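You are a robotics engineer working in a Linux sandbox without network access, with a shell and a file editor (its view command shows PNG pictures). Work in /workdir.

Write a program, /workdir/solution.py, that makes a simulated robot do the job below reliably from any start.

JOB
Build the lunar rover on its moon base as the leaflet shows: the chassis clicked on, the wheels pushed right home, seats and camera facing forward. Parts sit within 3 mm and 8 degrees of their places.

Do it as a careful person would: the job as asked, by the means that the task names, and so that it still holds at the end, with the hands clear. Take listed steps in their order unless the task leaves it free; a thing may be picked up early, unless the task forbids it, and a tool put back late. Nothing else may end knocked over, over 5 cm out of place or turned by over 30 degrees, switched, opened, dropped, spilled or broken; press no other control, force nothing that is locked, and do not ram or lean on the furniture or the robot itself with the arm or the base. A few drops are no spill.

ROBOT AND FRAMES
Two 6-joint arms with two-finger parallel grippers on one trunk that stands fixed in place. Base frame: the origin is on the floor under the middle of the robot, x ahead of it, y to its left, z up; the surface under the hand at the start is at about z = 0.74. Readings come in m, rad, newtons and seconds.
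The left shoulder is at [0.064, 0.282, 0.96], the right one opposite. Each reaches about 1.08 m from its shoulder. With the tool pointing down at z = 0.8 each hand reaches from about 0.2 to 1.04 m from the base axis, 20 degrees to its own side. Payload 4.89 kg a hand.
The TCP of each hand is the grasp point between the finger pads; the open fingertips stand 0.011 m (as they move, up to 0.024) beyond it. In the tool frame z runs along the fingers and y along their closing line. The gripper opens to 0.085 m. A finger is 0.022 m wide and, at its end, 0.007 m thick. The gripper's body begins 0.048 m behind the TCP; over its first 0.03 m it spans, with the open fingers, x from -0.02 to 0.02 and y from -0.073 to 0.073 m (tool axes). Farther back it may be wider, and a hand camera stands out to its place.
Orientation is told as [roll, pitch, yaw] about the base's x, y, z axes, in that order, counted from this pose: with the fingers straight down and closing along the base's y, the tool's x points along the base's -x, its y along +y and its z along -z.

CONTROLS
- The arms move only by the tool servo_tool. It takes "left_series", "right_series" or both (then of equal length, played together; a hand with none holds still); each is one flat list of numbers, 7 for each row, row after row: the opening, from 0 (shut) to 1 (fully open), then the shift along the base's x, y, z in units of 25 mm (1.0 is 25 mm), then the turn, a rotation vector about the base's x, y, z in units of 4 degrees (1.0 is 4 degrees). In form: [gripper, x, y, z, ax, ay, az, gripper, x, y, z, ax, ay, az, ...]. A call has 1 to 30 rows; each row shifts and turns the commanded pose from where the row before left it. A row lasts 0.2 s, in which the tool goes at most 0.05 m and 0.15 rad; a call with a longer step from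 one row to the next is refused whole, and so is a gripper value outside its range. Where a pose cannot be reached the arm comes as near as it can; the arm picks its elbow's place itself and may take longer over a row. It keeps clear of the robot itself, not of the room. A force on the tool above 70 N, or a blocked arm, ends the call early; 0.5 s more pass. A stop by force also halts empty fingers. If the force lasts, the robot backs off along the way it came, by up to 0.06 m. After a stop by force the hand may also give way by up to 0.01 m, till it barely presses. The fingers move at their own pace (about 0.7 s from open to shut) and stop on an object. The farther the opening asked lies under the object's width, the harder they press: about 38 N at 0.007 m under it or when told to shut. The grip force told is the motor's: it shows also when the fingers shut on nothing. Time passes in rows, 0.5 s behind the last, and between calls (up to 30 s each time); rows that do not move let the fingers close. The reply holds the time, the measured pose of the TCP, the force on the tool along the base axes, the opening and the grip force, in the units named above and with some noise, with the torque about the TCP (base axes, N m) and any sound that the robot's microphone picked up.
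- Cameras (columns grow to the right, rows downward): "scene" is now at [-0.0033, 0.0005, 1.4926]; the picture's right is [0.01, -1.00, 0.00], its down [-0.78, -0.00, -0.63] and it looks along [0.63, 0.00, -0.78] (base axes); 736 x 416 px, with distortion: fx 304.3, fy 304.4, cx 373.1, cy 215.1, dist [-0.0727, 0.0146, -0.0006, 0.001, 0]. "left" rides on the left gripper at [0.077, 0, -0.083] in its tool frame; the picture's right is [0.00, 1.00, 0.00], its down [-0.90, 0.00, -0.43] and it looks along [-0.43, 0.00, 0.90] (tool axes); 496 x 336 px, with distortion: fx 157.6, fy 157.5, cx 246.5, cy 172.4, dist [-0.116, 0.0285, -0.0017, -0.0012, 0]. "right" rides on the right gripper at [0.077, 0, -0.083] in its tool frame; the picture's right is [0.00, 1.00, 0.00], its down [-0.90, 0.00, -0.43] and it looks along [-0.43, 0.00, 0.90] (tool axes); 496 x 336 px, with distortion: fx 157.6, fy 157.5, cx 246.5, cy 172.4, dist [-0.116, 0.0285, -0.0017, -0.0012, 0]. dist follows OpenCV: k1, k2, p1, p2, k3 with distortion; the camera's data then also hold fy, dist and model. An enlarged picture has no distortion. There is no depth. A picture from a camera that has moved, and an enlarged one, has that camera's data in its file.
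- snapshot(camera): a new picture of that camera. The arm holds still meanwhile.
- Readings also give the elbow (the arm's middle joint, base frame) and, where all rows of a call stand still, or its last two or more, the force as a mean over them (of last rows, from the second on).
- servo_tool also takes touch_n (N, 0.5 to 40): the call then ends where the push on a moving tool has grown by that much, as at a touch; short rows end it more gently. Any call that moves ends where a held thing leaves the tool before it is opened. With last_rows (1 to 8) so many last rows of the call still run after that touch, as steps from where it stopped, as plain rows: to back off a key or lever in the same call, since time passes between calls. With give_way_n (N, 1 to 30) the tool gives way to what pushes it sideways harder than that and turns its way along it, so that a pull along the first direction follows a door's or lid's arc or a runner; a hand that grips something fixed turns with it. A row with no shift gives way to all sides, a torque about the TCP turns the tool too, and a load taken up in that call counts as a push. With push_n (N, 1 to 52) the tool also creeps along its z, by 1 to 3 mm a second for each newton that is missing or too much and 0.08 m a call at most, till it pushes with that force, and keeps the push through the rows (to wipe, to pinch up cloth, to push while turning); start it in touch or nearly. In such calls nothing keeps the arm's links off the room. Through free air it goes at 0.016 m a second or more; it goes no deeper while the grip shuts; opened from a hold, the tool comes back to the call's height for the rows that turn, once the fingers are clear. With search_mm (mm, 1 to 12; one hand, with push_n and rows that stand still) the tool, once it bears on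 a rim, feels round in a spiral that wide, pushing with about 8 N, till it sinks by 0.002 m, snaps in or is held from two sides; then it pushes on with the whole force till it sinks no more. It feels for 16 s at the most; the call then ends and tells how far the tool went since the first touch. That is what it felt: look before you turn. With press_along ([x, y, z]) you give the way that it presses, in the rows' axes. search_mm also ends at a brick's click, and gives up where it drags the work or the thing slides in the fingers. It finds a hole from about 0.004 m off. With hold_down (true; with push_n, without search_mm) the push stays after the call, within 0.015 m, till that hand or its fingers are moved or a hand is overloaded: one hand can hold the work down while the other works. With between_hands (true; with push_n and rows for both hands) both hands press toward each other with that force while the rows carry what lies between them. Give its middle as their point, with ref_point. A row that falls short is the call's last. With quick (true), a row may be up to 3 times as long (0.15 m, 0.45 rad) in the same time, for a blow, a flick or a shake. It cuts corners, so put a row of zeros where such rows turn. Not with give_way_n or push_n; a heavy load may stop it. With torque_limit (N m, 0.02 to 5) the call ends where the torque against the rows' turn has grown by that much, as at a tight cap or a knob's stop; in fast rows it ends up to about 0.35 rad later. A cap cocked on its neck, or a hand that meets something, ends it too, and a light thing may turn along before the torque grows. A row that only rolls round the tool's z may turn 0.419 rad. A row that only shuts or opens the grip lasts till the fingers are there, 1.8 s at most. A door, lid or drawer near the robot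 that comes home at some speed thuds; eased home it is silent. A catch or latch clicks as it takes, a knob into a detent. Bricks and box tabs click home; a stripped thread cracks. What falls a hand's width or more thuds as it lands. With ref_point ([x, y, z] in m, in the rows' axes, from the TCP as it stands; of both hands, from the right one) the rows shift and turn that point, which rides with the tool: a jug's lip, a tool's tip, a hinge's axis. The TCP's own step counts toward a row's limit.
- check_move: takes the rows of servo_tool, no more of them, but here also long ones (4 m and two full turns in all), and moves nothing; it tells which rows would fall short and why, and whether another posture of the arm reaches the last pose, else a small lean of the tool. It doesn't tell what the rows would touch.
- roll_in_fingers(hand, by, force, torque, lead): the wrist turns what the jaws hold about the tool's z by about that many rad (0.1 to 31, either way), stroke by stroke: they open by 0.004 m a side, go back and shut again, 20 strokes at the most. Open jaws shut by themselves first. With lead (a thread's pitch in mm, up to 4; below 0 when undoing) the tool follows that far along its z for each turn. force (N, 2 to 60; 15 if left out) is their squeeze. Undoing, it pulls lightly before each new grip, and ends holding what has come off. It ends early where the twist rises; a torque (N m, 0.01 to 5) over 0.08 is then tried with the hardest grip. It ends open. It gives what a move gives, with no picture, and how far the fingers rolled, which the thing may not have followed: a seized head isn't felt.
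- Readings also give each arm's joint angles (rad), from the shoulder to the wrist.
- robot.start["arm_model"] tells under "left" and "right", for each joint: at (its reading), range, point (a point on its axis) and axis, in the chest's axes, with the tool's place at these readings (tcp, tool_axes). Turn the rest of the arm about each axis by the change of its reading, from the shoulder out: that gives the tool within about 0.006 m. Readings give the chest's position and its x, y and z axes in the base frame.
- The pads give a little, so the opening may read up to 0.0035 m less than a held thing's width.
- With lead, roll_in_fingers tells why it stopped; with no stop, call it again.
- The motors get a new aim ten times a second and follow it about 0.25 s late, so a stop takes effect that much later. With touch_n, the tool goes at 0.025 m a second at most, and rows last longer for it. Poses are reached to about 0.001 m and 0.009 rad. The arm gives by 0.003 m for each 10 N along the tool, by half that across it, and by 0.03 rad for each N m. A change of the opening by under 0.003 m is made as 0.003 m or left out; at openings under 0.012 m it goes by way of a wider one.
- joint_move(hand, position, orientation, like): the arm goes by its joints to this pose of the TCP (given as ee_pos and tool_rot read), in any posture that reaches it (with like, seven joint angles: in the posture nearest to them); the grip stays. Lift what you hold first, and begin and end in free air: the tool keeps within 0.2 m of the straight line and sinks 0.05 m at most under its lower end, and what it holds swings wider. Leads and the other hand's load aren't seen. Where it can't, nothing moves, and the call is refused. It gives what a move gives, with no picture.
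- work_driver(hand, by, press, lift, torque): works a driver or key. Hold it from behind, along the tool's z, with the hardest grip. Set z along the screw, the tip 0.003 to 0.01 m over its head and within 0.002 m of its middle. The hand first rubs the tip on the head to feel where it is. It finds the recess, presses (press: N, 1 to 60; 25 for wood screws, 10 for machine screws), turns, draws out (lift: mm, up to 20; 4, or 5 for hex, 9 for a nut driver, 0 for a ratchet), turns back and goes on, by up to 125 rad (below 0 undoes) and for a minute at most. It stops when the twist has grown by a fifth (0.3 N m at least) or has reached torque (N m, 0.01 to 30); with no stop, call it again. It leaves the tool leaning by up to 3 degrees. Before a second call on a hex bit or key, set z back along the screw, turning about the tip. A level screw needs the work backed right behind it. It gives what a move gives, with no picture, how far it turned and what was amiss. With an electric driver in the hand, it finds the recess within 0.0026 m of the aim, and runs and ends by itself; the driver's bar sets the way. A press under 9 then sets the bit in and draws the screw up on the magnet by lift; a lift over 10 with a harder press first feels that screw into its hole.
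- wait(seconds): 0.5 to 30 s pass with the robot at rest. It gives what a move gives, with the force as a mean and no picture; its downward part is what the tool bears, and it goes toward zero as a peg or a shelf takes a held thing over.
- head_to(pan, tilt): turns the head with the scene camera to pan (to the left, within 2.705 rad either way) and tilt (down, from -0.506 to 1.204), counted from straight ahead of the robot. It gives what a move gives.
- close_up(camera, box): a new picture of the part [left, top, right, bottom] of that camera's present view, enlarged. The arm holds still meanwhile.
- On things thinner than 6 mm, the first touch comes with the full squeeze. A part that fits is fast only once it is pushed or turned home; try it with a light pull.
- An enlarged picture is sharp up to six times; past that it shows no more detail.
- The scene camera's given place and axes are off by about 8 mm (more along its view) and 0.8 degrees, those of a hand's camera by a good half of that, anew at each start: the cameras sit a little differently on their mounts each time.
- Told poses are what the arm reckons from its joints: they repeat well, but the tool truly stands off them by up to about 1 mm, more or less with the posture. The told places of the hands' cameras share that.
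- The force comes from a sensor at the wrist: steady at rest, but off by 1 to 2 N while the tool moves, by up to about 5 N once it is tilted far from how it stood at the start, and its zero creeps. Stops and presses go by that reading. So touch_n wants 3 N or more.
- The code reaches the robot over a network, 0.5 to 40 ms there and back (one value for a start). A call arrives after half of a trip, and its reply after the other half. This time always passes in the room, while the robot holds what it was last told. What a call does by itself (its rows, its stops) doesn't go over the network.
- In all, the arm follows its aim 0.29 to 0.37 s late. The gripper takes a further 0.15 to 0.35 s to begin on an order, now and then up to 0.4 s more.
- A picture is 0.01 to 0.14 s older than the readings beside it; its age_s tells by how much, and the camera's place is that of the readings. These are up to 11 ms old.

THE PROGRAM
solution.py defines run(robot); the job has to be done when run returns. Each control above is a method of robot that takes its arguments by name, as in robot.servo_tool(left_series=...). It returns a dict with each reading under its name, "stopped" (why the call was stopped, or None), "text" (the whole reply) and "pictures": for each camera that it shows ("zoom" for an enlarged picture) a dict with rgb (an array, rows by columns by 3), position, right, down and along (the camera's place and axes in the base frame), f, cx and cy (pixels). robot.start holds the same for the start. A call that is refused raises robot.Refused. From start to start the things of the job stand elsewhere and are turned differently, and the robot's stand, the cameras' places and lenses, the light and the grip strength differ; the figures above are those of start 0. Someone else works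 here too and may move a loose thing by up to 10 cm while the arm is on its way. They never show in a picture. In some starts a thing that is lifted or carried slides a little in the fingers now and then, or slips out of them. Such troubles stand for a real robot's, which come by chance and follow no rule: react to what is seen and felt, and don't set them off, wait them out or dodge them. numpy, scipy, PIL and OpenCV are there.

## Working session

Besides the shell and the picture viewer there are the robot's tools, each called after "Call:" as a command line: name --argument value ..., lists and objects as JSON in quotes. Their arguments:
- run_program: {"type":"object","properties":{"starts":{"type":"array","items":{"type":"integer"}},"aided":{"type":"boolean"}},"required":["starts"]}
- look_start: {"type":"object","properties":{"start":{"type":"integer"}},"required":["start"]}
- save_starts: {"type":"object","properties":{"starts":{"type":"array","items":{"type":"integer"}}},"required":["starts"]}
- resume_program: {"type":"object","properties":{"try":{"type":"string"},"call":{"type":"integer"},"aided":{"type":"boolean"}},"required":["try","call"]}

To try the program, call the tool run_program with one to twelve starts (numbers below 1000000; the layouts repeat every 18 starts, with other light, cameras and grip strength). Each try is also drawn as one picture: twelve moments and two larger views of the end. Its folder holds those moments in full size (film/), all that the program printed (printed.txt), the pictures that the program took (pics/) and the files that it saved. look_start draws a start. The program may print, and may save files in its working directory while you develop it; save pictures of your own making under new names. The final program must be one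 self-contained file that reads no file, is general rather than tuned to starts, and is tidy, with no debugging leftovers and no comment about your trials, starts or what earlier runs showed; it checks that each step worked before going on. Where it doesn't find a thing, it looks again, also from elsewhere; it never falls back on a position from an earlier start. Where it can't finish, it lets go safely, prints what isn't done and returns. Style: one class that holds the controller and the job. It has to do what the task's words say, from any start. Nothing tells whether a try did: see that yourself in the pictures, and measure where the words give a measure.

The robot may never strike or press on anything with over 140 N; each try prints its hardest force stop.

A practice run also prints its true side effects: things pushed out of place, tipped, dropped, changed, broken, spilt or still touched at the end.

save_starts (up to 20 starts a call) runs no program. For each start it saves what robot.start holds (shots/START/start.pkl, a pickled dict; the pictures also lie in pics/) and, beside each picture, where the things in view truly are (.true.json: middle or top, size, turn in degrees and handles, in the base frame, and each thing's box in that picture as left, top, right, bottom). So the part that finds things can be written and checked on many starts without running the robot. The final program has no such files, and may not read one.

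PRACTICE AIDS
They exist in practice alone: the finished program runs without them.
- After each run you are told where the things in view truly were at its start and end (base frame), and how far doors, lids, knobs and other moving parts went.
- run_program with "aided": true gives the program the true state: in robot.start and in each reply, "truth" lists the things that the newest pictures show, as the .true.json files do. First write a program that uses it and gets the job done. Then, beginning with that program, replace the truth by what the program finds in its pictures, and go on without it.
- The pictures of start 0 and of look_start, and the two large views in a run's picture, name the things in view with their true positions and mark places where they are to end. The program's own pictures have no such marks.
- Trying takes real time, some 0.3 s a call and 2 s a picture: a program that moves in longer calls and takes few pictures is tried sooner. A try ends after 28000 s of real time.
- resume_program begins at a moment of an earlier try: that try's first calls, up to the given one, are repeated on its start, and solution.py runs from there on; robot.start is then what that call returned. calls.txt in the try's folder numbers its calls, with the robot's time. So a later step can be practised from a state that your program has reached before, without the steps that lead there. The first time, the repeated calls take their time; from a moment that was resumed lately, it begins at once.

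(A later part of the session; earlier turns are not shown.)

```bash
cd /workdir/dev; cat job.py
```

```text
from see import *

# ---------------------------------------------------------------- the controller and the job


PARKED = {side: pose(DOWN, (0.4, 0.52 * side, 1.15)) for side in SIDES}
HAND_DOUBT = np.array([0.003, 0.003, 0.006, 0.008, 0.008, 0.008])
SCENE_DOUBT = np.array([0.005, 0.005, 0.012, 0.01, 0.01, 0.01])
PROBES = [(0, 0), (2, 0), (-2, 0), (0, 2), (0, -2), (2, 2), (-2, -2), (2, -2), (-2, 2), (4, 0), (-4, 0)]
NEARBY = 0.035 * np.array([(x, y, 0) for x in range(-3, 4) for y in range(-3, 4) if x * x + y * y < 12])


class RoverBuilder:
    """Builds the rover step by step: it finds each part, grips it gently, pushes it home and checks its place."""

    TRIES = 8

    class Setback(Exception):
        """A step didn't work; a new look and a new try may mend it."""

    def __init__(self, robot):
        self.robot, self.now = robot, robot.start
        self.hands = {side: self.new_hand(name, side) for name, side in (("left", 1), ("right", -1))}
        self.scene_mount = np.eye(4)
        self.mat = self.base = self.leaflet = self.table = None
        self.parts = [Record(kind=step.kind, model=MODELS[step.kind], at=None, last=None, views=[], step=None,
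                             tried=[], laid=0) for step in STEPS]
        self.mistaken = {kind: [] for kind in SEEN}
        self.calibrated = self.clicked = False

    def new_hand(self, name, side):
        hand = Record(name=name, side=side, opening=OPEN, mount=np.eye(4), lens=self.now["pictures"][name], load=None)
        hand.aim = self.tool(hand)
        hand.eye = inv(hand.aim) @ as_view(hand.lens).told
        return hand

    # ------------------------------------------------------------ what is known

    def built(self):
        return [part for part in self.parts if part.step]

    def loose(self):
        return [part for part in self.parts if part.at is not None and not part.step]

    def missing(self, kind):
        return [part for part in self.parts if part.at is None and part.kind == kind]

    def open_steps(self):
        return [step for step in STEPS if not any(part.step is step for part in self.parts)]

    def things(self, but=None):
        """All that is known to stand on the table."""
        held = [hand.load for hand in self.hands.values()]
        return [thing for thing in (self.mat, self.base, self.leaflet, *self.parts)
                if thing and thing.at is not None and not any(thing is other for other in (but, *held))]

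    def room(self, but=None):
        return surroundings(self.things(but))

    def way_on(self, step):
        return self.base.at[:3, :3] @ step.way

    def move_rover(self, change):
        for thing in (self.base, *self.built()):
            thing.at = change @ thing.at

    def lose(self, part):
        part.last = part.last if part.at is None else centre(part)
        part.at, part.views, part.step = None, [], None

    def disown(self, part):
        """Notes that what was taken for this part is something else."""
        self.mistaken[part.kind].append(centre(part))
        self.lose(part)

    # ------------------------------------------------------------ moving

    def tool(self, hand):
        rot = Rotation.from_euler("xyz", self.now[hand.name + "_tool_rot"]).as_matrix() @ DOWN
        return pose(rot, self.now[hand.name + "_ee_pos"])

    def holds(self, hand):
        return self.now[hand.name + "_finger_force"] > 6 and self.now[hand.name + "_width"] > hand.opening - 1.5 * MM

    def play(self, hand, poses, **options):
        """Leads the tool through these poses, one to a row; tells why it stopped early, if it did."""
        for first in range(0, len(poses), 30):
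            chunk = np.r_[[hand.aim], poses[first:first + 30]]
            self.now = self.robot.servo_tool(**{hand.name + "_series": rows(chunk, hand.opening)}, **options)
            sounds = self.now["text"].partition("heard:")[2]
            self.clicked = "snap" in sounds or self.clicked and "pop" not in sounds
            tool = self.tool(hand)
            ahead, turned = differences(tool, chunk[-1])
            hand.aim = pose(turn(np.clip(turned, -0.005, 0.005)) @ tool[:3, :3],
                            tool[:3, 3] + np.clip(ahead, -0.6 * MM, 0.6 * MM))
            if hand.load and not self.holds(hand):
                part, hand.load = hand.load, None
                part.at = tool @ hand.held
                self.lose(part)
                raise self.Setback(f"the {part.kind} slipped out of the fingers")
            if self.now["stopped"]:
                return self.now["stopped"]
        return None

    def move(self, hand, *stations):
        """Goes through the stations in free air and comes to rest at the last."""
        for way in (stations, stations[-1:], stations[-1:]):
            if stop := self.play(hand, np.r_[route(hand.side, [hand.aim, *way]), [way[-1]]]):
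                raise self.Setback(stop)
            missing, turned = (np.abs(d).max() for d in differences(self.tool(hand), way[-1]))
            if missing < 0.8 * MM and turned < 0.008:
                return
        if missing > 3 * MM or turned > 0.03:
            raise self.Setback(f"the {hand.name} arm falls short of its aim")

    def feel(self, hand, goal, stride, newtons=5, **options):
        """Goes straight toward the goal; tells whether it met something."""
        return bool(self.play(hand, route(hand.side, [hand.aim, goal], stride), touch_n=newtons, **options))

    def reach(self, hand, goal, stride):
        """Feels its way to the goal, once more after a touch; tells whether it got there."""
        return not (self.feel(hand, goal, stride) and self.feel(hand, goal, stride / 2))

    def grip(self, hand, opening):
        if opening != hand.opening:
            hand.opening = opening
            self.play(hand, [hand.aim])

    def travel(self, hand, goal):
        """Goes to a pose over the things on the table, with the other hand out of the way."""
        other = self.hands[-hand.side]
        if not np.allclose(goal, PARKED[hand.side]):
            self.park(other)
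        solids = gripper(hand.opening)
        if hand.load:
            points = carry(hand.held, hand.load.model.points) / MM
            solids.append(box(*zip(points.min(0), points.max(0))))
        self.move(hand, *(passage(self.room(), hand.side, solids, hand.aim, goal) if self.base else [goal]))

    def park(self, hand):
        if np.linalg.norm((hand.aim - PARKED[hand.side])[:3, 3]) > 0.01:
            self.travel(hand, PARKED[hand.side])

    def back_off(self, hand):
        """Opens a little from what is between the fingers, and draws back along them."""
        if hand.load:
            hand.load.at, hand.load.views, hand.load = self.tool(hand) @ hand.held, [], None
        if self.holds(hand):
            self.grip(hand, hand.opening + SQUEEZE + RELEASE_SPARE)
        self.move(hand, hand.aim @ shift(0, 0, -0.045))

    # ------------------------------------------------------------ looking

    def snap(self, hand, point, half_size):
        """An enlarged view of the hand's camera round the point."""
        tool = self.tool(hand)
        direction = carry(inv(tool @ hand.eye @ hand.mount), point[None])[0]
        frame_box = zoom_box(hand.lens, direction, half_size / np.linalg.norm(direction))
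        view = as_view(self.robot.close_up(camera=hand.name, box=frame_box)["pictures"]["zoom"], hand.mount)
        hand.eye += 0.1 * (inv(tool) @ view.told - hand.eye)
        view.tool = view.told @ inv(hand.eye)
        view.hand = [(Record(hulls=[planes(s) for s in fingers(hand.opening)], solids=[]), view.tool)]
        return view

    def closely(self, hand, part):
        return self.snap(hand, centre(part), max(0.045, 2.2 * part.model.size))

    def screen(self, views, things):
        """Tells the views that the fingers and these things may hide something."""
        for view in views:
            view.screens = view.hand + [(t.model, t.at) for t in things
                                        if t.kind != "mat" and shows(view, carry(t.at, t.model.rough.points)).any()]
        return views

    def look(self, hand, point, bearing, dip, distance, half_size):
        """Brings the hand's camera to look at the point, and takes a view."""
        goal = viewpoint(self.room(), hand, point, bearing, dip, distance)
        if goal is None:
            raise self.Setback(f"the {hand.name} hand can't get a view of {point.round(2)}")
        self.travel(hand, goal)
        return self.snap(hand, point, half_size)

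    def hand_near(self, point):
        return self.hands[1 if point[1] > 0 else -1]

    def scene(self, pan=0.0):
        """A sharp view of the table from the head, with the arms out of the way."""
        for hand in self.hands.values():
            self.park(hand)
        self.now = self.robot.head_to(pan=pan, tilt=0.92)
        lens = self.robot.start["pictures"]["scene"]
        middle, scale = np.array([lens["cx"], lens["cy"]] * 2), lens["f"] / 300
        boxes = [middle + scale * np.array([u - 66, v - 37, u + 66, v + 37])
                 for v in (-62, -2, 58) for u in (-165, -55, 55, 165)]
        tiles = [self.robot.close_up(camera="scene", box=[round(c) for c in b])["pictures"]["zoom"] for b in boxes]
        view = as_view(mosaic(tiles), self.scene_mount)
        view.hand = []
        return view

    def find_stage(self, view):
        """Finds the mat, the table round it, the leaflet and the base in a view of the scene; tells whether it did."""
        seen = level(view, np.array([0.6, 0, TABLE]), MODELS["mat"].grain)
        pixels = np.argwhere(cues(seen)[8 + CHANNELS.index("mat")].T > 150)
        if len(pixels) < 100:
            return False
        middle = hit_plane(seen, np.median(pixels, 0), TABLE + MAT)
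        mat, _ = find_flat("mat", postures([EZ], 3)[60:], view, [middle], 0.2, TABLE)
        self.table = carry(mat, np.array([(x, y, -MAT) for x in (-0.56, 0.56) for y in (-table_edge(view, mat), 0.33)]))
        places = [*spots(MODELS["base"], view, TABLE + MAT, self.table)[:3], centre(self.base) if self.base else middle]
        base, score = find_flat("base", postures([EZ], 6, 180), view, places, 0.05, TABLE + MAT)
        if score < 0.45:
            return False
        behind = carry(mat, np.array([(x, 0.27, 0.125) for x in (-0.2, 0, 0.2)]))
        leaflet, score = find_flat("leaflet", LEAFLET_TURNS, view, behind, 0.15, TABLE)
        self.mat = Record(kind="mat", model=MODELS["mat"], at=mat)
        self.leaflet = Record(kind="leaflet", model=MODELS["leaflet"], at=leaflet) if score > 0.5 else None
        self.base = self.base or Record(kind="base", model=MODELS["base"], at=base)
        base = base @ pose(turn(np.pi * EZ * (base[:3, 0] @ self.base.at[:3, 0] < 0)))
        way, turned = apart("base", base, self.base.at)
        if way > 4 * MM or turned > 2:
            self.move_rover(base @ inv(self.base.at))
        return True

    def calibrate_hand(self, hand):
        """Finds how the hand's camera sits on its mount, and with it the base's exact place and way round."""
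        model, point = self.base.model, centre(self.base)
        views = [self.look(hand, point, bearing * hand.side, dip, distance, 0.175)
                 for bearing, dip, distance in ((-70, 72, 0.3), (0, 55, 0.27), (70, 72, 0.3), (0, 85, 0.23))]
        at, _ = find_flat("base", postures([EZ], 4, 180), views[-1], [point], 0.04, TABLE + MAT)
        posts = self.snap(hand, carry(at, model.middle[None])[0], 0.045)
        mount, (at,) = calibrate(self.screen(views, []), [(model, at, LEVEL)], [3 * MM, 1.5 * MM, 0], HAND_DOUBT)
        if support(model, at, views, 0)[0] < 0.5:
            raise self.Setback(f"the {hand.name} camera doesn't show the base clearly")
        posts.camera = posts.told @ mount
        ways_round = at @ pose(postures([EZ], 180))
        hand.mount, self.base.at = mount, ways_round[support(model, ways_round, [posts], 0).argmax()]

    def calibrate_scene(self, view):
        """Makes the head's camera agree with the hands' about the base."""
        model, at = self.base.model, self.base.at
        seen, _ = find_flat("base", at[None, :3, :3], view, [centre(self.base)], 0.05, TABLE + MAT, ANYHOW)
        view.camera = at @ inv(seen) @ view.camera
        self.scene_mount, _ = calibrate([view], [(model, at, 0 * ANYHOW)], [MM, 0], SCENE_DOUBT)

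    def survey(self, needed=()):
        """Looks the table over from the head: forgets the loose parts that have left their places, and finds them."""
        for pan in (0.0, 0.3, -0.3):
            view = self.scene(pan)
            if self.find_stage(view):
                break
        else:
            raise self.Setback("the base isn't in sight")
        if not self.calibrated:
            for hand in self.hands.values():
                self.calibrate_hand(hand)
            self.calibrate_scene(view)
            self.calibrated = self.find_stage(view)
        for part in (part for part in self.loose() if not over(self.base, centre(part))):
            self.screen([view], self.things(but=part))
            at = fit(part.model, part.at, [view], [part.model.grain, 0.6 * MM], LEVEL)[0]
            if apart(part.kind, at, part.at)[0] > 5 * MM or merit(part.model, at, [view], 0.5 * MM)[0] < 0.45:
                self.lose(part)
        self.spot(view, needed)

    def spot(self, view, needed):
        """Looks in a view for the parts whose places aren't known, and hardest for the kinds that are needed."""
        room, tried, found = self.room(), {kind: [] for kind in SEEN}, {kind: [] for kind in SEEN}
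        for kinds, ease, extra in ((SEEN, 0, 2), (SEEN, 0.06, 6), (needed, 0.18, 12)):
            for kind in filter(self.missing, kinds):
                model, missing = MODELS[kind], self.missing(kind)
                self.screen([view], self.things())
                points = list(spots(model, view, TABLE + MAT, self.table)[:len(missing) + extra])
                if kinds is needed:
                    points += [point for part in missing if part.last is not None for point in part.last + NEARBY]
                for point in points:
                    floor = ground(room, point)
                    point = hit_plane(view, project(view, point)[0], floor + model.middle[2])
                    if shows(view, point) and not beside(point, tried[kind], 0.5 * model.size):
                        tried[kind].append(point)
                        found[kind].append(locate(room, kind, [view], point, max(model.size, 0.02), [floor]))
                for sighting in sorted(found[kind], key=lambda sighting: -sighting.merit):
                    taken = self.mistaken[kind] + [centre(part) for part in self.loose()]
                    vacant = not beside(centre(sighting), taken, 0.022) and not clashes(sighting, self.built())
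                    if missing and vacant and sighting.merit > SEEN[kind] - ease:
                        missing.pop().at = sighting.at

    def examine(self, part):
< truncated 88 characters >here it was thought to be."""
        point, room, views = centre(part), self.room(but=part), []
        hand, on_base = self.hand_near(point), over(self.base, point)
        floors = ground(room, point) + MM * np.array([0, 16, 32, 48, 64] if on_base else [-2])
        guesses = [part.at] + [self.base.at @ step.home for step in self.open_steps() if on_base and step.kind == part.kind]
        for bearing, dip in ((-45, 57), (45, 57), (0, 40), (110, 55), (-110, 55)):
            views.append(self.look(hand, point, bearing * hand.side, dip, 0.22, max(0.06, 2.2 * part.model.size)))
            if len(views) > 1:
                self.screen(views, self.things(but=part))
                found = locate(room, part.kind, views, point, 0.03 if on_base else 0.02, floors, guesses)
                if found.merit < 0.35 or found.lead > 0.07:
                    break
        rivals = [locate(room, kind, views, point, 0.025, floors[:1]).merit for kind in LOOKALIKES.get(part.kind, [])
                  if found.merit < 0.75 and any(step.kind == kind for step in self.open_steps())]
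        for view in views:
            view.levels.clear()
        if found.merit < max([0.45, *rivals]) or clashes(found, self.built()):
            self.disown(part)
            return False
        part.at, part.views = found.at, views
        return True

    def searches(self, kind):
        """Looks for a part in ever more thorough ways, pausing after each."""
        yield
        for _ in range(3):
            self.survey([kind])
            yield
        for part in self.loose():
            if not part.views:
                self.examine(part)
        self.mistaken[kind].clear()
        self.survey([kind])
        yield
        last = [part.last for part in self.missing(kind) if part.last is not None]
        tiles = carry(self.mat.at, np.array([(x, y, 0) for x in (0, -0.35, 0.35) for y in (-0.1, 0.1)]))
        for point, bearing in [*itertools.product([*last, centre(self.base)], (-80, 80)), *zip(tiles, [0] * 6)]:
            self.spot(self.look(self.hand_near(point), np.r_[point[:2], TABLE], bearing, 70, 0.3, 0.14), [kind])
            yield

    def find(self, step):
        """The loose part, examined, that is to go on in this step."""
        for _ in self.searches(step.kind):
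            home = (self.base.at @ step.home)[:3, 3]
            for part in sorted(self.loose(), key=lambda part: np.linalg.norm(centre(part) - home)):
                if part.kind == step.kind and (part.views or self.examine(part)):
                    return part
        raise self.Setback(f"the {step.kind} can't be found")

    def sight_rover(self, views, point):
        """Corrects the rover's place by these views."""
        model = assembly([self.base, *self.built()], point)
        changes = np.concatenate([fit(model, np.eye(4), views, MM * np.array(grains), LEVEL)
                                  for grains in ([0.5], [1, 0.5], [2.5, 1, 0.5])])
        scores = support(model, changes, views, 0.5 * MM)
        if scores.max() < 0.45:
            raise self.Setback("the rover isn't where it was")
        self.move_rover(changes[scores.argmax()])

    def sight_load(self, hand):
        """Finds how the part sits in the fingers now, and where the rover stands from it."""
        model = hand.load.model
        point = carry(self.tool(hand) @ hand.held, model.middle[None])[0] - 0.008 * EZ
        near, wide = (self.snap(hand, point, half_size) for half_size in (max(0.04, 2 * model.size), 0.115))
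        at = in_fingers(model, near.tool @ hand.held, *self.screen([near], self.built()))
        if at is None:
            raise self.Setback(f"the {hand.load.kind} sits wrongly in the fingers")
        hand.held = inv(near.tool) @ at
        self.sight_rover(self.screen([near, wide], [Record(kind=hand.load.kind, model=model, at=at)]), point)

    def in_place(self, part, step, views):
        """Whether the views show a part at a step's home."""
        self.screen(views, self.things(but=part))
        return seated(part, self.base.at @ step.home, self.way_on(step), views)

    def review(self):
        """Looks the rover over, and counts as loose again what isn't in its place."""
        point = carry(self.base.at, 0.06 * EZ[None])[0]
        hand = self.hand_near(point)
        views = [self.look(hand, point, bearing, dip, 0.25, 0.12) for bearing, dip in ((-70, 55), (0, 85), (70, 55))]
        self.sight_rover(self.screen(views, []), point)
        for step in STEPS[:0:-1]:
            for part in self.built():
                if part.step is step and not any(p.step.on == step.name for p in self.built()):
                    part.step = step if self.in_place(part, step, views) else None

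    # ------------------------------------------------------------ handling

    def take(self, part, way):
        """Grips a part gently, as planned, and lifts it."""
        hand, model = self.hands[way.side], part.model
        part.tried.append(way.held)
        self.grip(hand, way.width + PICK_SPARE)
        self.travel(hand, way.pick @ shift(0, 0, -0.05))
        views, part.views = self.screen([*part.views, self.closely(hand, part)], self.things(but=part)), []
        at = settle(self.room(but=part), part.kind, fit(model, part.at, views, [MM, 0.5 * MM])[0])
        at, score = realign(model, at, views[-1], 0.2)
        if apart(part.kind, at, part.at)[0] > 4 * MM or score < 0.35:
            raise self.Setback(f"the {part.kind} isn't where it was")
        pick, part.at = at @ inv(part.at) @ way.pick, at
        if not (self.reach(hand, pick @ shift(0, 0, -0.045), 4 * MM) and self.reach(hand, pick, 3 * MM)):
            raise self.Setback(f"the fingers met something on the way to the {part.kind}")
        self.move(hand, pick)
        self.grip(hand, way.width - SQUEEZE)
        if not self.holds(hand) or self.now[hand.name + "_width"] > way.width + 2 * MM:
            raise self.Setback(f"the fingers didn't close on the {part.kind}")
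        view, = self.screen([self.closely(hand, part)], self.things(but=part))
        part.at = view.tool @ shift((inv(view.tool) @ pick)[:3, 3] * [1, 0, 1]) @ way.held
        at, score = realign(model, part.at, view, 0.2)
        hand.load, hand.held = part, inv(view.tool) @ (at if score > 0.4 else part.at)
        self.lift(hand)

    def lift(self, hand):
        """Lifts the held part a little, off its peg or axle if it is on one; lets go of it if it is caught."""
        part = hand.load
        for step in STEPS:
            distance, turned = apart(part.kind, self.tool(hand) @ hand.held, self.base.at @ step.home)
            if step.kind == part.kind and distance < step.depth + 4 * MM and turned < 20:
                self.draw_off(hand, step)
        if self.feel(hand, shift(0, 0, 0.015) @ hand.aim, 5 * MM, 10):
            self.back_off(hand)
            raise self.Setback(f"the {part.kind} is caught")

    def draw_off(self, hand, step):
        """Draws the held part back till it is clear of its peg or axle; lets go of it if it sticks."""
        for _ in range(5):
            left = step.depth + 4 * MM - self.short(hand, step)
            clear = shift(-left * self.way_on(step)) @ hand.aim
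            if left < MM or not self.feel(hand, clear, 2 * MM, 7, give_way_n=2):
                return
        self.back_off(hand)
        raise self.Setback(f"the {step.name} sticks")

    def put_down(self, hand, goal=None):
        """Lowers the held part onto the mat, to the goal pose or else just as it is held, and lets go."""
        if goal is None:
            at = self.tool(hand) @ hand.held
            goal = resting(hand.load.model, at[None, :3, :3], free_spot(self.room(), at[:3, 3]))[0]
        tool = goal @ inv(hand.held)
        self.travel(hand, shift(0, 0, 0.025) @ tool)
        self.feel(hand, shift(0, 0, -0.01) @ tool, 2 * MM, 4)
        self.back_off(hand)

    def push_on(self, hand, step, home):
        """Brings the held part to its peg or axle and pushes it home (a pose in the base's frame)."""
        def aim(short, aside=(0, 0)):
            way = self.way_on(step)
            tool = shift(-short * way) @ self.base.at @ home @ inv(hand.held)
            first = unit(np.cross(way, tool[:3, 1]))
            return shift(MM * (aside[0] * first + aside[1] * np.cross(way, first))) @ tool

        self.travel(hand, shift(0, 0, 0.04) @ aim(step.depth + 4 * MM))
        self.sight_load(hand)
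        self.move(hand, shift(0, 0, 0.035) @ aim(step.depth + 4 * MM))
        if not self.reach(hand, aim(step.depth + 4 * MM), 4 * MM):
            raise self.Setback(f"the {step.name} met something on its way to the rover")
        for aside in PROBES:
            self.sight_load(hand)
            self.move(hand, aim(step.depth + 2.5 * MM, aside))
            if self.push(hand, step):
                return
            self.draw_off(hand, step)
        raise self.Setback(f"the {step.name} doesn't go home")

    def offset(self, hand, step):
        """The way from the held part to its home."""
        return (self.base.at @ step.home - self.tool(hand) @ hand.held)[:3, 3]

    def short(self, hand, step):
        """How far the held part still has to go along its peg or axle."""
        return self.offset(hand, step) @ self.way_on(step)

    def push(self, hand, step):
        """Pushes the held part on, yielding sideways, till it goes no farther; tells whether it is home."""
        way = self.way_on(step)
        if not self.feel(hand, shift((self.short(hand, step) + 5 * MM) * way) @ hand.aim, 1.2 * MM, 4.5):
            return False
        for _ in range(6):
            before = self.short(hand, step)
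            self.play(hand, [hand.aim] * 12, push_n=6.5, press_along=way.tolist(), give_way_n=1)
            if np.linalg.norm(np.cross(self.offset(hand, step), way)) > 6 * MM:
                return False
            if not -step.slack < self.short(hand, step) < before - 0.4 * MM:
                break
        return abs(self.short(hand, step)) < step.slack

    def click(self, hand):
        """Presses the chassis down with shut fingers till it clicks onto the base."""
        top, spots_x = (0.052, (-0.008, 0.03)) if len(self.built()) <= 5 else (0.082, (-0.026,))
        self.grip(hand, 0.0)
        for x, newtons in itertools.product(spots_x, (30, 45)):
            tools = self.base.at @ pose(postures([EZ], 180) @ DOWN, (x, 0, top + fingertip(0)))
            tool = tools[np.abs(roll(hand.side, tools)).argmin()]
            self.travel(hand, shift(0, 0, 0.02) @ tool)
            if self.feel(hand, shift(0, 0, -0.035) @ tool, 3 * MM):
                self.play(hand, [hand.aim] * 8, push_n=newtons)
                self.clicked |= newtons > 40 and abs((self.tool(hand) - tool)[2, 3]) < 2.5 * MM
            self.move(hand, shift(0, 0, 0.045) @ tool)
            if self.clicked:
                return
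        raise self.Setback("the chassis doesn't click")

    # ------------------------------------------------------------ the job

    def build(self, step):
        """Puts a step's part on the rover, or first lays it down so that it can be taken in a way that fits there."""
        part, home = self.find(step), self.base.at @ step.home
        if apart(part.kind, part.at, home)[0] < 6 * MM and self.in_place(part, step, part.views):
            part.at, part.views, part.step = home, [], step
            return
        if len(part.tried) > 4:
            part.tried.clear()
            self.disown(part)
            return
        for other in self.loose():
            gap = np.linalg.norm(centre(other) - centre(part)) - 1.6 * (other.model.size + part.model.size)
            if not other.views and gap < 0.03 and not self.examine(other):
                self.survey()
                return
        room = self.room(but=part)
        run_up = -(step.depth + 5 * MM) * self.way_on(step)
        ways = transfers(room, part, equals(part.kind, home), run_up)
        if not ways or ways[0].cost > 6 and not part.laid:
            if part.laid < 5 and (detours := layings(room, part)):
                self.take(part, detours[0])
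                self.put_down(self.hands[detours[0].side], detours[0].goal)
                part.tried.clear()
                part.laid += 1
                return
        if not ways:
            self.disown(part)
            raise self.Setback(f"the {part.kind} can't be gripped where it lies")
        hand = self.hands[ways[0].side]
        goal = inv(self.base.at) @ ways[0].goal
        self.take(part, ways[0])
        self.push_on(hand, step, goal)
        self.back_off(hand)
        part.at, part.step = self.base.at @ step.home, step
        try:
            views = self.screen([self.closely(hand, part), self.snap(hand, centre(part), 0.13)], [])
            self.sight_rover(views, centre(part))
            if not self.in_place(part, step, views[:1]):
                raise self.Setback(f"the {step.name} isn't in its place")
        except self.Setback:
            part.step = None
            raise
        part.tried.clear()

    def let_go(self):
        """Puts down what is held, and draws the hands back from what they are near."""
        for hand in self.hands.values():
            if hand.load:
                self.lift(hand)
                self.put_down(hand)
            elif self.base and clearance(self.room(), gripper(hand.opening), hand.aim[None])[0] < 0.012:
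                self.back_off(hand)

    def work(self):
        """Goes through the leaflet's steps, and after a setback looks everything over before it goes on."""
        self.let_go()
        self.survey()
        if self.built():
            self.review()
        while True:
            if self.built() and not self.clicked:
                self.click(self.hand_near(centre(self.base)))
            if not self.open_steps():
                break
            self.build(self.open_steps()[0])
        self.review()
        if self.open_steps():
            raise self.Setback(f"the {self.open_steps()[0].name} has left its place")

    def run(self):
        """Works till the rover is built or one step has failed too often; then clears the hands and reports."""
        troubles, setbacks = (self.Setback, self.robot.Refused, ValueError), collections.Counter()
        while self.TRIES not in setbacks.values():
            try:
                self.work()
                break
            except troubles as trouble:
                print("Setback:", trouble)
                setbacks[len(self.built())] += 1
        for _ in range(3):
            with contextlib.suppress(*troubles):
                self.let_go()
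                for hand in self.hands.values():
                    self.park(hand)
                break
        undone = [step.name for step in self.open_steps()] + ["the chassis' click"] * (not self.clicked)
        print("Not done: " + ", ".join(undone) if undone else "The rover is built.")


def run(robot):
    RoverBuilder(robot).run()
```

```bash
cd /workdir/dev; cat plan.py; cat see.py
```

```text
from models import *

# ---------------------------------------------------------------- the hand and the arm

OPEN = 0.085
DOWN = np.diag([-1.0, 1.0, -1.0])
PICK_SPARE, RELEASE_SPARE, SQUEEZE = 8 * MM, 4 * MM, 3 * MM


def fingertip(width):
    """How far beyond the TCP the fingers end at this opening."""
    return np.sqrt(0.0567 ** 2 - (width / 2 - 0.0055) ** 2) - 0.032


def fingers(width, spare=0.0):
    """Boxes (tool frame) round the fingers as they open from width by spare, and round their way back."""
    tip, inner, outer = fingertip(width) / MM, width / 2 / MM, (width + spare) / 2 / MM
    return [box(half, (side * inner, side * (outer + thick)), (-140, tip - back))
            for side in SIDES for half, thick, back in ((11, 7.5, 0), (11, 14, 7), (17, 34, 36))
            ] + [box(20, 58 + 0.36 * outer, (-140, -45))]


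def gripper(width, spare=0.0):
    return fingers(width, spare) + [box((-52, 99), 16, (-140, -76)), box(40, 40, (-200, -88))]


def wrist(side, points, alongs):
    """For tools at these points and along these ways: the wrist's joints, and where the tool's x points at no roll."""
    shoulder, centre = np.array([0.06, 0.42 * side, 0.96]), points - 0.242 * alongs
    x, y, _ = np.moveaxis(centre - shoulder, -1, 0)
    bearing = np.arctan2(y, x) + side * np.arcsin(0.127 / np.maximum(np.hypot(x, y), 0.13))
    left = np.stack([-np.sin(bearing), np.cos(bearing), 0 * bearing], -1)
    back = unit(np.cross(left, alongs))
    joints = np.stack([centre, centre + 0.1 * back, centre + 0.1 * back + 0.127 * side * left], -2)
    return Record(joints=joints, back=back, stretch=np.linalg.norm(joints[..., 2, :] - shoulder, axis=-1))


def roll(side, tools):
    """The angle of the wrist's last joint for these poses of the tool."""
    back = wrist(side, tools[..., :3, 3], tools[..., :3, 2]).back
    return np.arctan2(-np.sum(back * tools[..., :3, 1], -1), np.sum(back * tools[..., :3, 0], -1))


def route(side, stations, stride=0.035, swing=0.11):
    """The tool's poses, one to a row, through these stations, so that the wrist never has to roll past its end."""
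    poses = []
    for start, end in zip(stations, stations[1:]):
        rolls = roll(side, np.array([start, end]))
        for count in itertools.count(1):
            t = np.linspace(0, 1, count + 1)[:, None]
            points, z = (1 - t) * start[:3, 3] + t * end[:3, 3], unit((1 - t) * start[:3, 2] + t * end[:3, 2])
            back, rolled = wrist(side, points, z).back, (1 - t) * rolls[0] + t * rolls[1]
            x = np.cos(rolled) * back + np.sin(rolled) * np.cross(z, back)
            leg = pose(np.stack([x, np.cross(z, x), z], -1), points)
            shifts, turns = differences(leg[:-1], leg[1:])
            if np.linalg.norm(shifts[0]) <= stride and np.linalg.norm(turns, axis=1).max() <= swing:
                break
        poses += list(leg[1:])
    return np.array(poses)


def differences(start, end):
    """The shifts and rotation vectors that lead from the start poses to the end poses."""
    turns = end[..., :3, :3] @ np.swapaxes(start[..., :3, :3], -1, -2)
    return end[..., :3, 3] - start[..., :3, 3], Rotation.from_matrix(turns).as_rotvec()


def rows(poses, opening):
    """The rows of servo_tool that lead from the first pose through the others."""
    shifts, turns = differences(poses[:-1], poses[1:])
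    return np.c_[np.full(len(shifts), np.clip(opening / OPEN, 0, 1)), shifts / 0.025, np.degrees(turns) / 4].ravel().tolist()


# ---------------------------------------------------------------- clearances and grasps

def over(slab, points, margin=0.0):
    """Which points lie over the mat or the base."""
    local = (points - slab.at[:3, 3]) @ slab.at[:3, :2]
    return (np.abs(local) < slab.model.solids[0].span[:2, 1] + margin).all(-1)


def ground(room, points, margin=0.0):
    """The height of the table, the mat or the base under these points."""
    height = np.full(np.shape(points)[:-1], TABLE)
    for slab in room.slabs:
        height = np.where(over(slab, points, margin), slab.at[2, 3] + slab.model.solids[0].span[2, 1], height)
    return height


def gaps(solids, tools, points):
    """For each pose of the tool, how far its boxes stay from the points."""
    local = np.ascontiguousarray(np.swapaxes(carry(inv(tools), points), 1, 2), np.float32)
    least = np.full(len(tools), 0.1)
    for solid in solids:
        centre, half = np.float32([solid.span.mean(1), np.diff(solid.span)[:, 0] / 2])[..., None]
        least = np.minimum(least, (np.abs(local - centre) - half).max(1).min(1, initial=0.1))
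    return least


def clearance(room, solids, tools):
    """For each pose of the tool, how far its boxes stay from the things and from the ground."""
    tips = carry(tools, np.concatenate([corners(solid) for solid in solids]))
    least = (tips[..., 2] - ground(room, tips, 3 * MM)).min(1)
    for chunk in np.array_split(np.flatnonzero(least > 0), len(tools) // 40 + 1):
        if len(chunk):
            low, high = tips[chunk].min((0, 1)) - 0.03, tips[chunk].max((0, 1)) + 0.03
            near = room.points[((room.points > low) & (room.points < high)).all(1)]
            least[chunk] = np.minimum(least[chunk], gaps(solids, tools[chunk], near))
    return least


def strain(room, side, tools):
    """How awkward each pose of the tool is for the arm: endless where it is out of reach or in the way."""
    arm = wrist(side, tools[..., :3, 3], tools[..., :3, 2])
    tilt, rolled = angle(tools[..., :3, 2], -EZ), np.abs(roll(side, tools))
    fine = (tilt < 63) & (rolled < 2.85) & (arm.stretch < 0.785) & (arm.stretch > 0.16)
    joints = arm.joints[fine]
    fine[fine] = ((np.minimum(room.tree.query(joints, distance_upper_bound=0.1)[0], joints[..., 2] - TABLE) > 0.08)
                  & (np.abs(joints[..., 1] - room.slabs[0].at[1, 3]) < 0.68)).all(-1)
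    cost = (tilt / 35) ** 2 + (tilt / 55) ** 6 + 0.05 * rolled ** 2 + (np.maximum(arm.stretch - 0.6, 0) / 0.15) ** 2
    return np.where(fine, cost, np.inf)


def crowding(gap):
    return np.where(gap > 0.4 * MM, 4 * np.maximum(1 - gap / (4.5 * MM), 0) ** 2, np.inf)


@functools.cache
def grasps(kind):
    """For each grip of a part: its width and axis, the tool's poses in the part's frame, and how poorly each holds."""
    found = []
    for axis, patch in GRIPS[kind]:
        closing, centre, width = np.eye(3)[axis], patch.span.mean(1), np.ptp(patch.span[axis])
        cells = np.array(list(itertools.product(*(centre[[k]] if k == axis else steps(*patch.span[k], MM)
                                                  for k in range(3)))))
        tools, depths = [], []
        for bearing, y, aside, depth in itertools.product(
                range(0, 360, 15), (closing, -closing), (-6, -3, 0, 3, 6), (-6, -4, -2, 0, 2, 4, 7, 10)):
            z = turn(np.radians(bearing) * closing) @ EZ
            x = np.cross(y, z)
            tools.append(pose(np.c_[x, y, z], centre + aside * MM * x + (depth * MM - fingertip(width)) * z))
            depths.append(depth - abs(aside) / 2)
        tools = np.array(tools)
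        x, _, z = np.moveaxis(carry(inv(tools), cells), -1, 0)
        covered = np.clip(np.minimum(11 * MM - np.abs(x), fingertip(width) - z) / (4 * MM), 0, 1).sum(1)
        hold = np.minimum(covered / min(covered.max(), 220), 1)
        cost = 5 * (1 - hold) ** 2 + 0.04 * (10 - np.array(depths)) + 0.5 * len(found)
        good = (hold > 0.25) & (gaps(fingers(width + 2 * MM), tools, MODELS[kind].points) > 0.5 * MM)
        found.append(Record(width=width, axis=axis, tools=tools[good], cost=cost[good]))
    return found


def equals(kind, at):
    """The poses that show a part just as this one does; for a round one, among them one with a level y."""
    level_way = np.cross(EZ, at[:3, 2])
    if len(SAME[kind]) > 2 and np.linalg.norm(level_way) > 0.05:
        y = unit(level_way)
        at = pose(np.c_[np.cross(y, at[:3, 2]), y, at[:3, 2]], at[:3, 3])
    return at @ SAME[kind]


def transfers(room, part, goals, run_up):
    """The ways to take a part and to bring it over the run-up to one of the goal poses, the best first.

    Grasps like those that were already tried on it count as worse.
    """
    found, kind, at = [], part.kind, part.at
    for grip in grasps(kind):
        ends = [poses[None] @ grip.tools[:, None] for poses in (equals(kind, at), goals)]
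        costs = [np.array([strain(room, side, tools) for side in SIDES]) for tools in ends]
        for k, spare, offsets in ((0, PICK_SPARE, [0 * EZ]), (1, RELEASE_SPARE, [0 * EZ, run_up / 2, run_up])):
            possible = np.isfinite(costs[k] + costs[1 - k].min(2, keepdims=True)).any(0)
            gap = np.min([clearance(room, gripper(grip.width, spare), shift(offset) @ ends[k][possible])
                          for offset in offsets], 0)
            costs[k][:, possible] += crowding(gap)
        total = grip.cost + costs[0].min(2) + costs[1].min(2) - 2 * at[1, 3] * np.array(SIDES)[:, None]
        for held in part.tried:
            total += 0.7 * (np.abs(np.abs(grip.tools[:, :3, :3]) - np.abs(held[:3, :3].T)).max((1, 2)) < 0.35)
        for hand, (row, g) in enumerate(zip(total, total.argmin(1))):
            if np.isfinite(row[g]):
                start, end = (cost[hand, g].argmin() for cost in costs)
                found.append(Record(cost=row[g], side=SIDES[hand], width=grip.width, axis=grip.axis, goal=goals[end],
                                    pick=ends[0][g, start], held=inv(grip.tools[g])))
    return sorted(found, key=lambda way: way.cost)


def surroundings(things):
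    """What a moving hand has to keep clear of; the mat comes first."""
    points = np.concatenate([carry(t.at, t.model.points) for t in things if t.kind != "mat"])
    return Record(slabs=[t for t in things if t.kind in ("mat", "base")], points=points, tree=KDTree(points))


def free_spot(room, near):
    """A roomy point of the mat, not far from this one."""
    mat = room.slabs[0]
    grid = carry(mat.at, np.array([(x, y, 0) for x in steps(-0.36, 0.36, 0.02) for y in steps(-0.12, 0.12, 0.02)]))
    space = KDTree(room.points[:, :2]).query(grid[:, :2])[0]
    return grid[np.argmax(np.minimum(space, 0.07) - 0.05 * np.linalg.norm(grid - near, axis=1))]


def resting(model, turns, spot):
    """The poses, turned in these ways, in which a thing stands on a point."""
    return pose(turns, spot - turns @ model.middle * [1, 1, 0] - np.outer((model.points @ turns[:, 2].T).min(0), EZ))


def layings(room, part):
    """The ways to put a part down in the open: upright if it can be done, else on a side, lying crosswise."""
    spot = free_spot(room, part.at[:3, 3])
    sides = [(0.72, 0, 0.69)] if part.kind == "dish" else [EY, -EY, -EX, EX]
    for up in [EZ] + sides * int(angle(part.at[:3, 2], EZ) > 35):
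        turns = postures([up], 15)
        turns = turns[np.abs(turns[:, 0, 2]) < 0.3]
        if ways := transfers(room, part, resting(part.model, turns, spot), 0.01 * EZ):
            return ways
    return []


def passage(room, side, solids, start, goal):
    """The lowest way through free air from one pose of the tool to another."""
    best = None
    for rise, nearer in [(rise, 0) for rise in (0, 0.02, 0.045, 0.075, 0.11)] + [(0.05, 0.12), (0.15, 0.12), (0.25, 0)]:
        height = max(start[2, 3], goal[2, 3]) + rise
        first, last = (shift(0, 0, min(height - end[2, 3], 0.1 + rise)) @ end for end in (start, goal))
        across = route(side, [first, last])
        middle = shift(-nearer, 0, 0) @ across[len(across) // 2]
        tools = np.r_[[first], route(side, [first, middle, last], stride=0.015)]
        arm = wrist(side, tools[:, :3, 3], tools[:, :3, 2])
        gap = min(clearance(room, solids, tools).min(), room.tree.query(arm.joints)[0].min() - 0.065,
                  0.81 - arm.stretch.max())
        if best is None or gap > best[0] + MM:
            best = gap, [first, middle, last, goal]
        if gap > 0.014:
            break
    return best[1]


def viewpoint(room, hand, point, bearing, dip, distance):
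    """A pose of the tool from which its camera sees the point about along this bearing and dip (degrees)."""
    options = np.array(list(itertools.product(range(-60, 61, 15), (0, 10, 20, 30), (0, 0.03, 0.06, 0.1))))
    yaw, pitch = np.radians(bearing + options[:, 0]), np.radians(np.minimum(dip + options[:, 1], 88))
    sight = np.c_[np.cos(yaw) * np.cos(pitch), np.sin(yaw) * np.cos(pitch), -np.sin(pitch)]
    rots = turn(np.outer(yaw, EZ)) @ turn(np.outer(pitch - np.radians(76.5), EY)) @ DOWN
    tools = pose(rots, point - sight * (distance + options[:, 2:]) - rots @ hand.eye[:3, 3])
    cost = np.abs(options) @ [1 / 15, 1 / 10, 1 / 0.03] + 0.2 * strain(room, hand.side, tools)
    cost[clearance(room, gripper(hand.opening), tools) < 0.02] = np.inf
    return tools[cost.argmin()] if np.isfinite(cost.min()) else None
from plan import *

# ---------------------------------------------------------------- finding the kit's things

def centre(thing):
    return carry(thing.at, thing.model.middle[None])[0]


def beside(point, others, distance):
    return any(np.linalg.norm((other - point)[:2]) < distance for other in others)


def apart(kind, poses, other):
    """How far (m) and by how many degrees the poses of a part differ from another, its symmetry apart."""
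    tipped, turned = (angle(poses[..., :3, k], other[:3, k]) for k in (2, 0))
    if kind == "wheel":
        tipped = np.minimum(tipped, 180 - tipped)
    turned = {1: turned, 2: np.minimum(turned, 180 - turned)}.get(len(SAME[kind]), 0)
    return np.linalg.norm(poses[..., :3, 3] - other[:3, 3], axis=-1), np.maximum(tipped, turned)


def distinct(kind, poses, scores, count):
    """The best poses and their scores, without those that nearly repeat a better one."""
    kept = []
    for k in np.argsort(-scores):
        way, turned = apart(kind, poses[kept], poses[k])
        if len(kept) < count and ((way > 2 * MM) | (turned > 10)).all():
            kept.append(k)
    return poses[kept], scores[kept]


def unrest(room, model, poses):
    """A penalty for poses that are sunk into the ground or, off the base, float over it."""
    points = carry(poses, model.rough.points)
    sunk = (ground(room, points, -3 * MM) - points[..., 2]).max(1)
    afloat = (points[..., 2] - ground(room, points, 3 * MM)).min(1) * ~over(room.slabs[-1], points).any(1)
    return 0.03 * np.clip(np.maximum(sunk, afloat) / MM - 1.5, 0, 4)


def clashes(sighting, things):
    """Whether a good deal of what was sighted would lie within these things."""
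    points = carry(sighting.at, sighting.model.rough.points)
    return sum(inside(t.model.hulls, carry(inv(t.at), points), MM).mean() for t in things) > 0.25


def locate(room, kind, views, point, radius, floors, guesses=()):
    """A part's best pose near the point: at, its merit, and its lead over the best that is turned otherwise."""
    model, lone = MODELS[kind], len(views) == 1
    ways = np.diag([1, 1, 0.3, 0.7, 0.7, 1]) if lone else ANYHOW
    poses = np.concatenate([search(model, TURNS[kind], view, point, radius, floor, 24 if lone else 40 // len(floors))
                            for view in views for floor in floors] + [np.reshape(guesses, (-1, 4, 4))])
    poses = fit(model.rough, poses, views, [model.grain] if lone else [1.6 * model.grain, model.grain], ways)
    poses, _ = distinct(kind, poses, merit(model, poses, views, 0.7 * model.grain), 5 if lone else 10)
    poses = fit(model, poses, views, [0.7 * model.grain, 0.5 * MM][:len(views)], ways)
    scores = merit(model, poses, views, 0.5 * MM) - unrest(room, model, poses) * (0.3 if lone else 1)
    poses, scores = distinct(kind, poses, scores + 0.03 * (poses[:, 2, 2] > 0.9) * lone, 10)
    rivals = scores[apart(kind, poses, poses[0])[1] > 30]
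    return Record(kind=kind, model=model, at=poses[0], merit=scores[0], lead=scores[0] - rivals.max(initial=0))


def find_flat(kind, turns, view, points, radius, floor, ways=LEVEL):
    """The best pose of the mat, the base or the leaflet near one of the points, and its merit."""
    model = MODELS[kind]
    poses = np.concatenate([search(model, turns, view, point, radius, floor, 4) for point in points])
    poses = fit(model, poses, [view], [model.grain, model.grain / 3], ways)
    scores = merit(model, poses, [view], model.grain / 3)
    return poses[scores.argmax()], scores.max()


def settle(room, kind, at):
    """A loose part's pose, put right by what follows from its resting on the ground, where it nearly does."""
    model, up = MODELS[kind], at[2, :3]
    exact = unit(up * (np.abs(up) > 0.05))
    if np.abs(exact).max() > 0.999 or kind == "wheel":
        at = at @ shift(model.middle) @ pose(turn(np.cross(exact, up))) @ shift(-model.middle)
    points = carry(at, model.points)
    least, most = ((ground(room, points, margin) - points[:, 2]).max() for margin in (-3 * MM, 3 * MM))
    rise = np.clip(0, least, most)
    return shift(0, 0, rise * (abs(rise) < 2.5 * MM)) @ at


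def sideways(model, at, view, upward=1.0):
    """The two shifts that move a thing across the view's line of sight; upward weighs their part along z."""
    sight = unit(carry(at, model.middle[None])[0] - view.camera[:3, 3])
    right = unit(np.cross(view.camera[:3, 1], sight))
    return np.pad(unit(np.array([right, np.cross(sight, right)]) * [1, 1, upward]), ((0, 0), (0, 3)))


def realign(model, at, view, upward=1.0):
    """The pose shifted a little, to where one view shows the thing, and its support there."""
    poses = np.concatenate([fit(model, at, [view], grains, sideways(model, at, view, upward))
                            for grains in ([0.4 * MM], [0.8 * MM, 0.4 * MM])])
    scores = support(model, poses, [view], 0.4 * MM)
    return poses[scores.argmax()], scores.max()


def in_fingers(model, at, view):
    """A held part's pose from a view, given the pose that it should have; None if the view doesn't show it.

    One view tells distance poorly, so the plainest account wins: it sits as before, it has slid down, or else.
    """
    across = view.tool[:3, 1]
    down = unit(across * across[2] - EZ)
    pads, grains = (view.tool @ shift(0, 0, 0.012))[:3, 3], [0.8 * MM, 0.4 * MM]
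    lower = [shift(drop * MM * down) for drop in (0, 3, 6, 10, 14)]
    tipped = [shift(pads) @ pose(turn(tilt * across)) @ shift(-pads) for tilt in (0, -0.2, 0.2, -0.45, 0.45)]
    poses = np.concatenate([
        [realign(model, at, view)[0]],
        fit(model, lower @ at, [view], grains, np.pad([across, down], ((0, 0), (0, 3)))),
        fit(model, [low @ tip @ at for low in lower[::2] for tip in tipped], [view], grains)])
    scores = support(model, poses, [view], 0.4 * MM)
    middles = carry(np.r_[poses, [at]], model.middle[None])[:, 0]
    moves, sight = middles[:-1] - middles[-1], unit(middles[-1] - view.camera[:3, 3])
    moved, turned = np.linalg.norm(moves, axis=1), np.degrees(np.linalg.norm(differences(at, poses)[1], axis=1))
    doubts = 0.2 + 40 * np.maximum(np.abs(moves @ sight) - 1.5 * MM, 0) + 0.015 * np.maximum(turned - 7, 0)
    doubts[:1 + len(lower)] = [0.2 * (moved[0] > 0.8 * MM)] + [0.04] * len(lower)
    doubts += 3 * moved
    best = np.argmax(scores - doubts)
    return poses[best] if scores[best] > 0.28 else None


def seated(part, home, way, views):
    """Whether the views show a part at its home, and not short of it along its way on, nor turned round."""
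    starts = shift(-np.outer([0, 2.5, 5, 7.5], way) * MM) @ home
    poses = np.r_[[home], fit(part.model, starts, views, [0.8 * MM], [np.r_[way, 0, 0, 0]]), [home @ pose(turn(np.pi * EZ))]]
    off, turned = apart(part.kind, poses, home)
    there = (off < 2 * MM) & (turned < 90)
    scores = support(part.model, poses, views, 0.8 * MM)
    return scores[there].max() > max(0.35, scores[~there].max(initial=0) - 0.04)


def shows(view, point):
    return (np.abs(project(view, point)[0] / view.rgb.shape[1::-1] - 0.5) < 0.48).all(-1)


def assembly(things, focus):
    """One model of the things as they stand, in the robot's frame."""
    whole = {key: np.concatenate([getattr(t.model, key) @ t.at[:3, :3].T for t in things])
             for key in ("tangent", "face_a", "face_b")}
    whole |= {key: np.concatenate([getattr(t.model, key) for t in things]) for key in ("rounding", "limb")}
    hulls, owner = [], []
    for t in things:
        owner += list(np.where(t.model.owner < 0, -1, t.model.owner + len(hulls)))
        hulls += [(n @ t.at[:3, :3].T, d + n @ t.at[:3, :3].T @ t.at[:3, 3]) for n, d in t.model.hulls]
    return Record(**whole, point=np.concatenate([carry(t.at, t.model.point) for t in things]), hulls=hulls,
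                  owner=np.array(owner), middle=focus, size=0.05, round=False)


def zoom_box(lens, direction, half_angle):
    """The box of a camera's plain picture round a direction (camera's frame), this high to either side."""
    size = np.array(lens["rgb"].shape[1::-1])
    x = direction[:2] / direction[2]
    middle = (lens["cx"], lens["cy"]) + lens["f"] * x * (1 + lens["dist"][0] * (x @ x) + lens["dist"][1] * (x @ x) ** 2)
    half = size / size[1] * np.clip(lens["f"] * half_angle, size[1] / 12, size[1] / 2.2)
    middle = np.clip(middle, half, size - half)
    return [round(c) for c in (*(middle - half), *(middle + half))]
```

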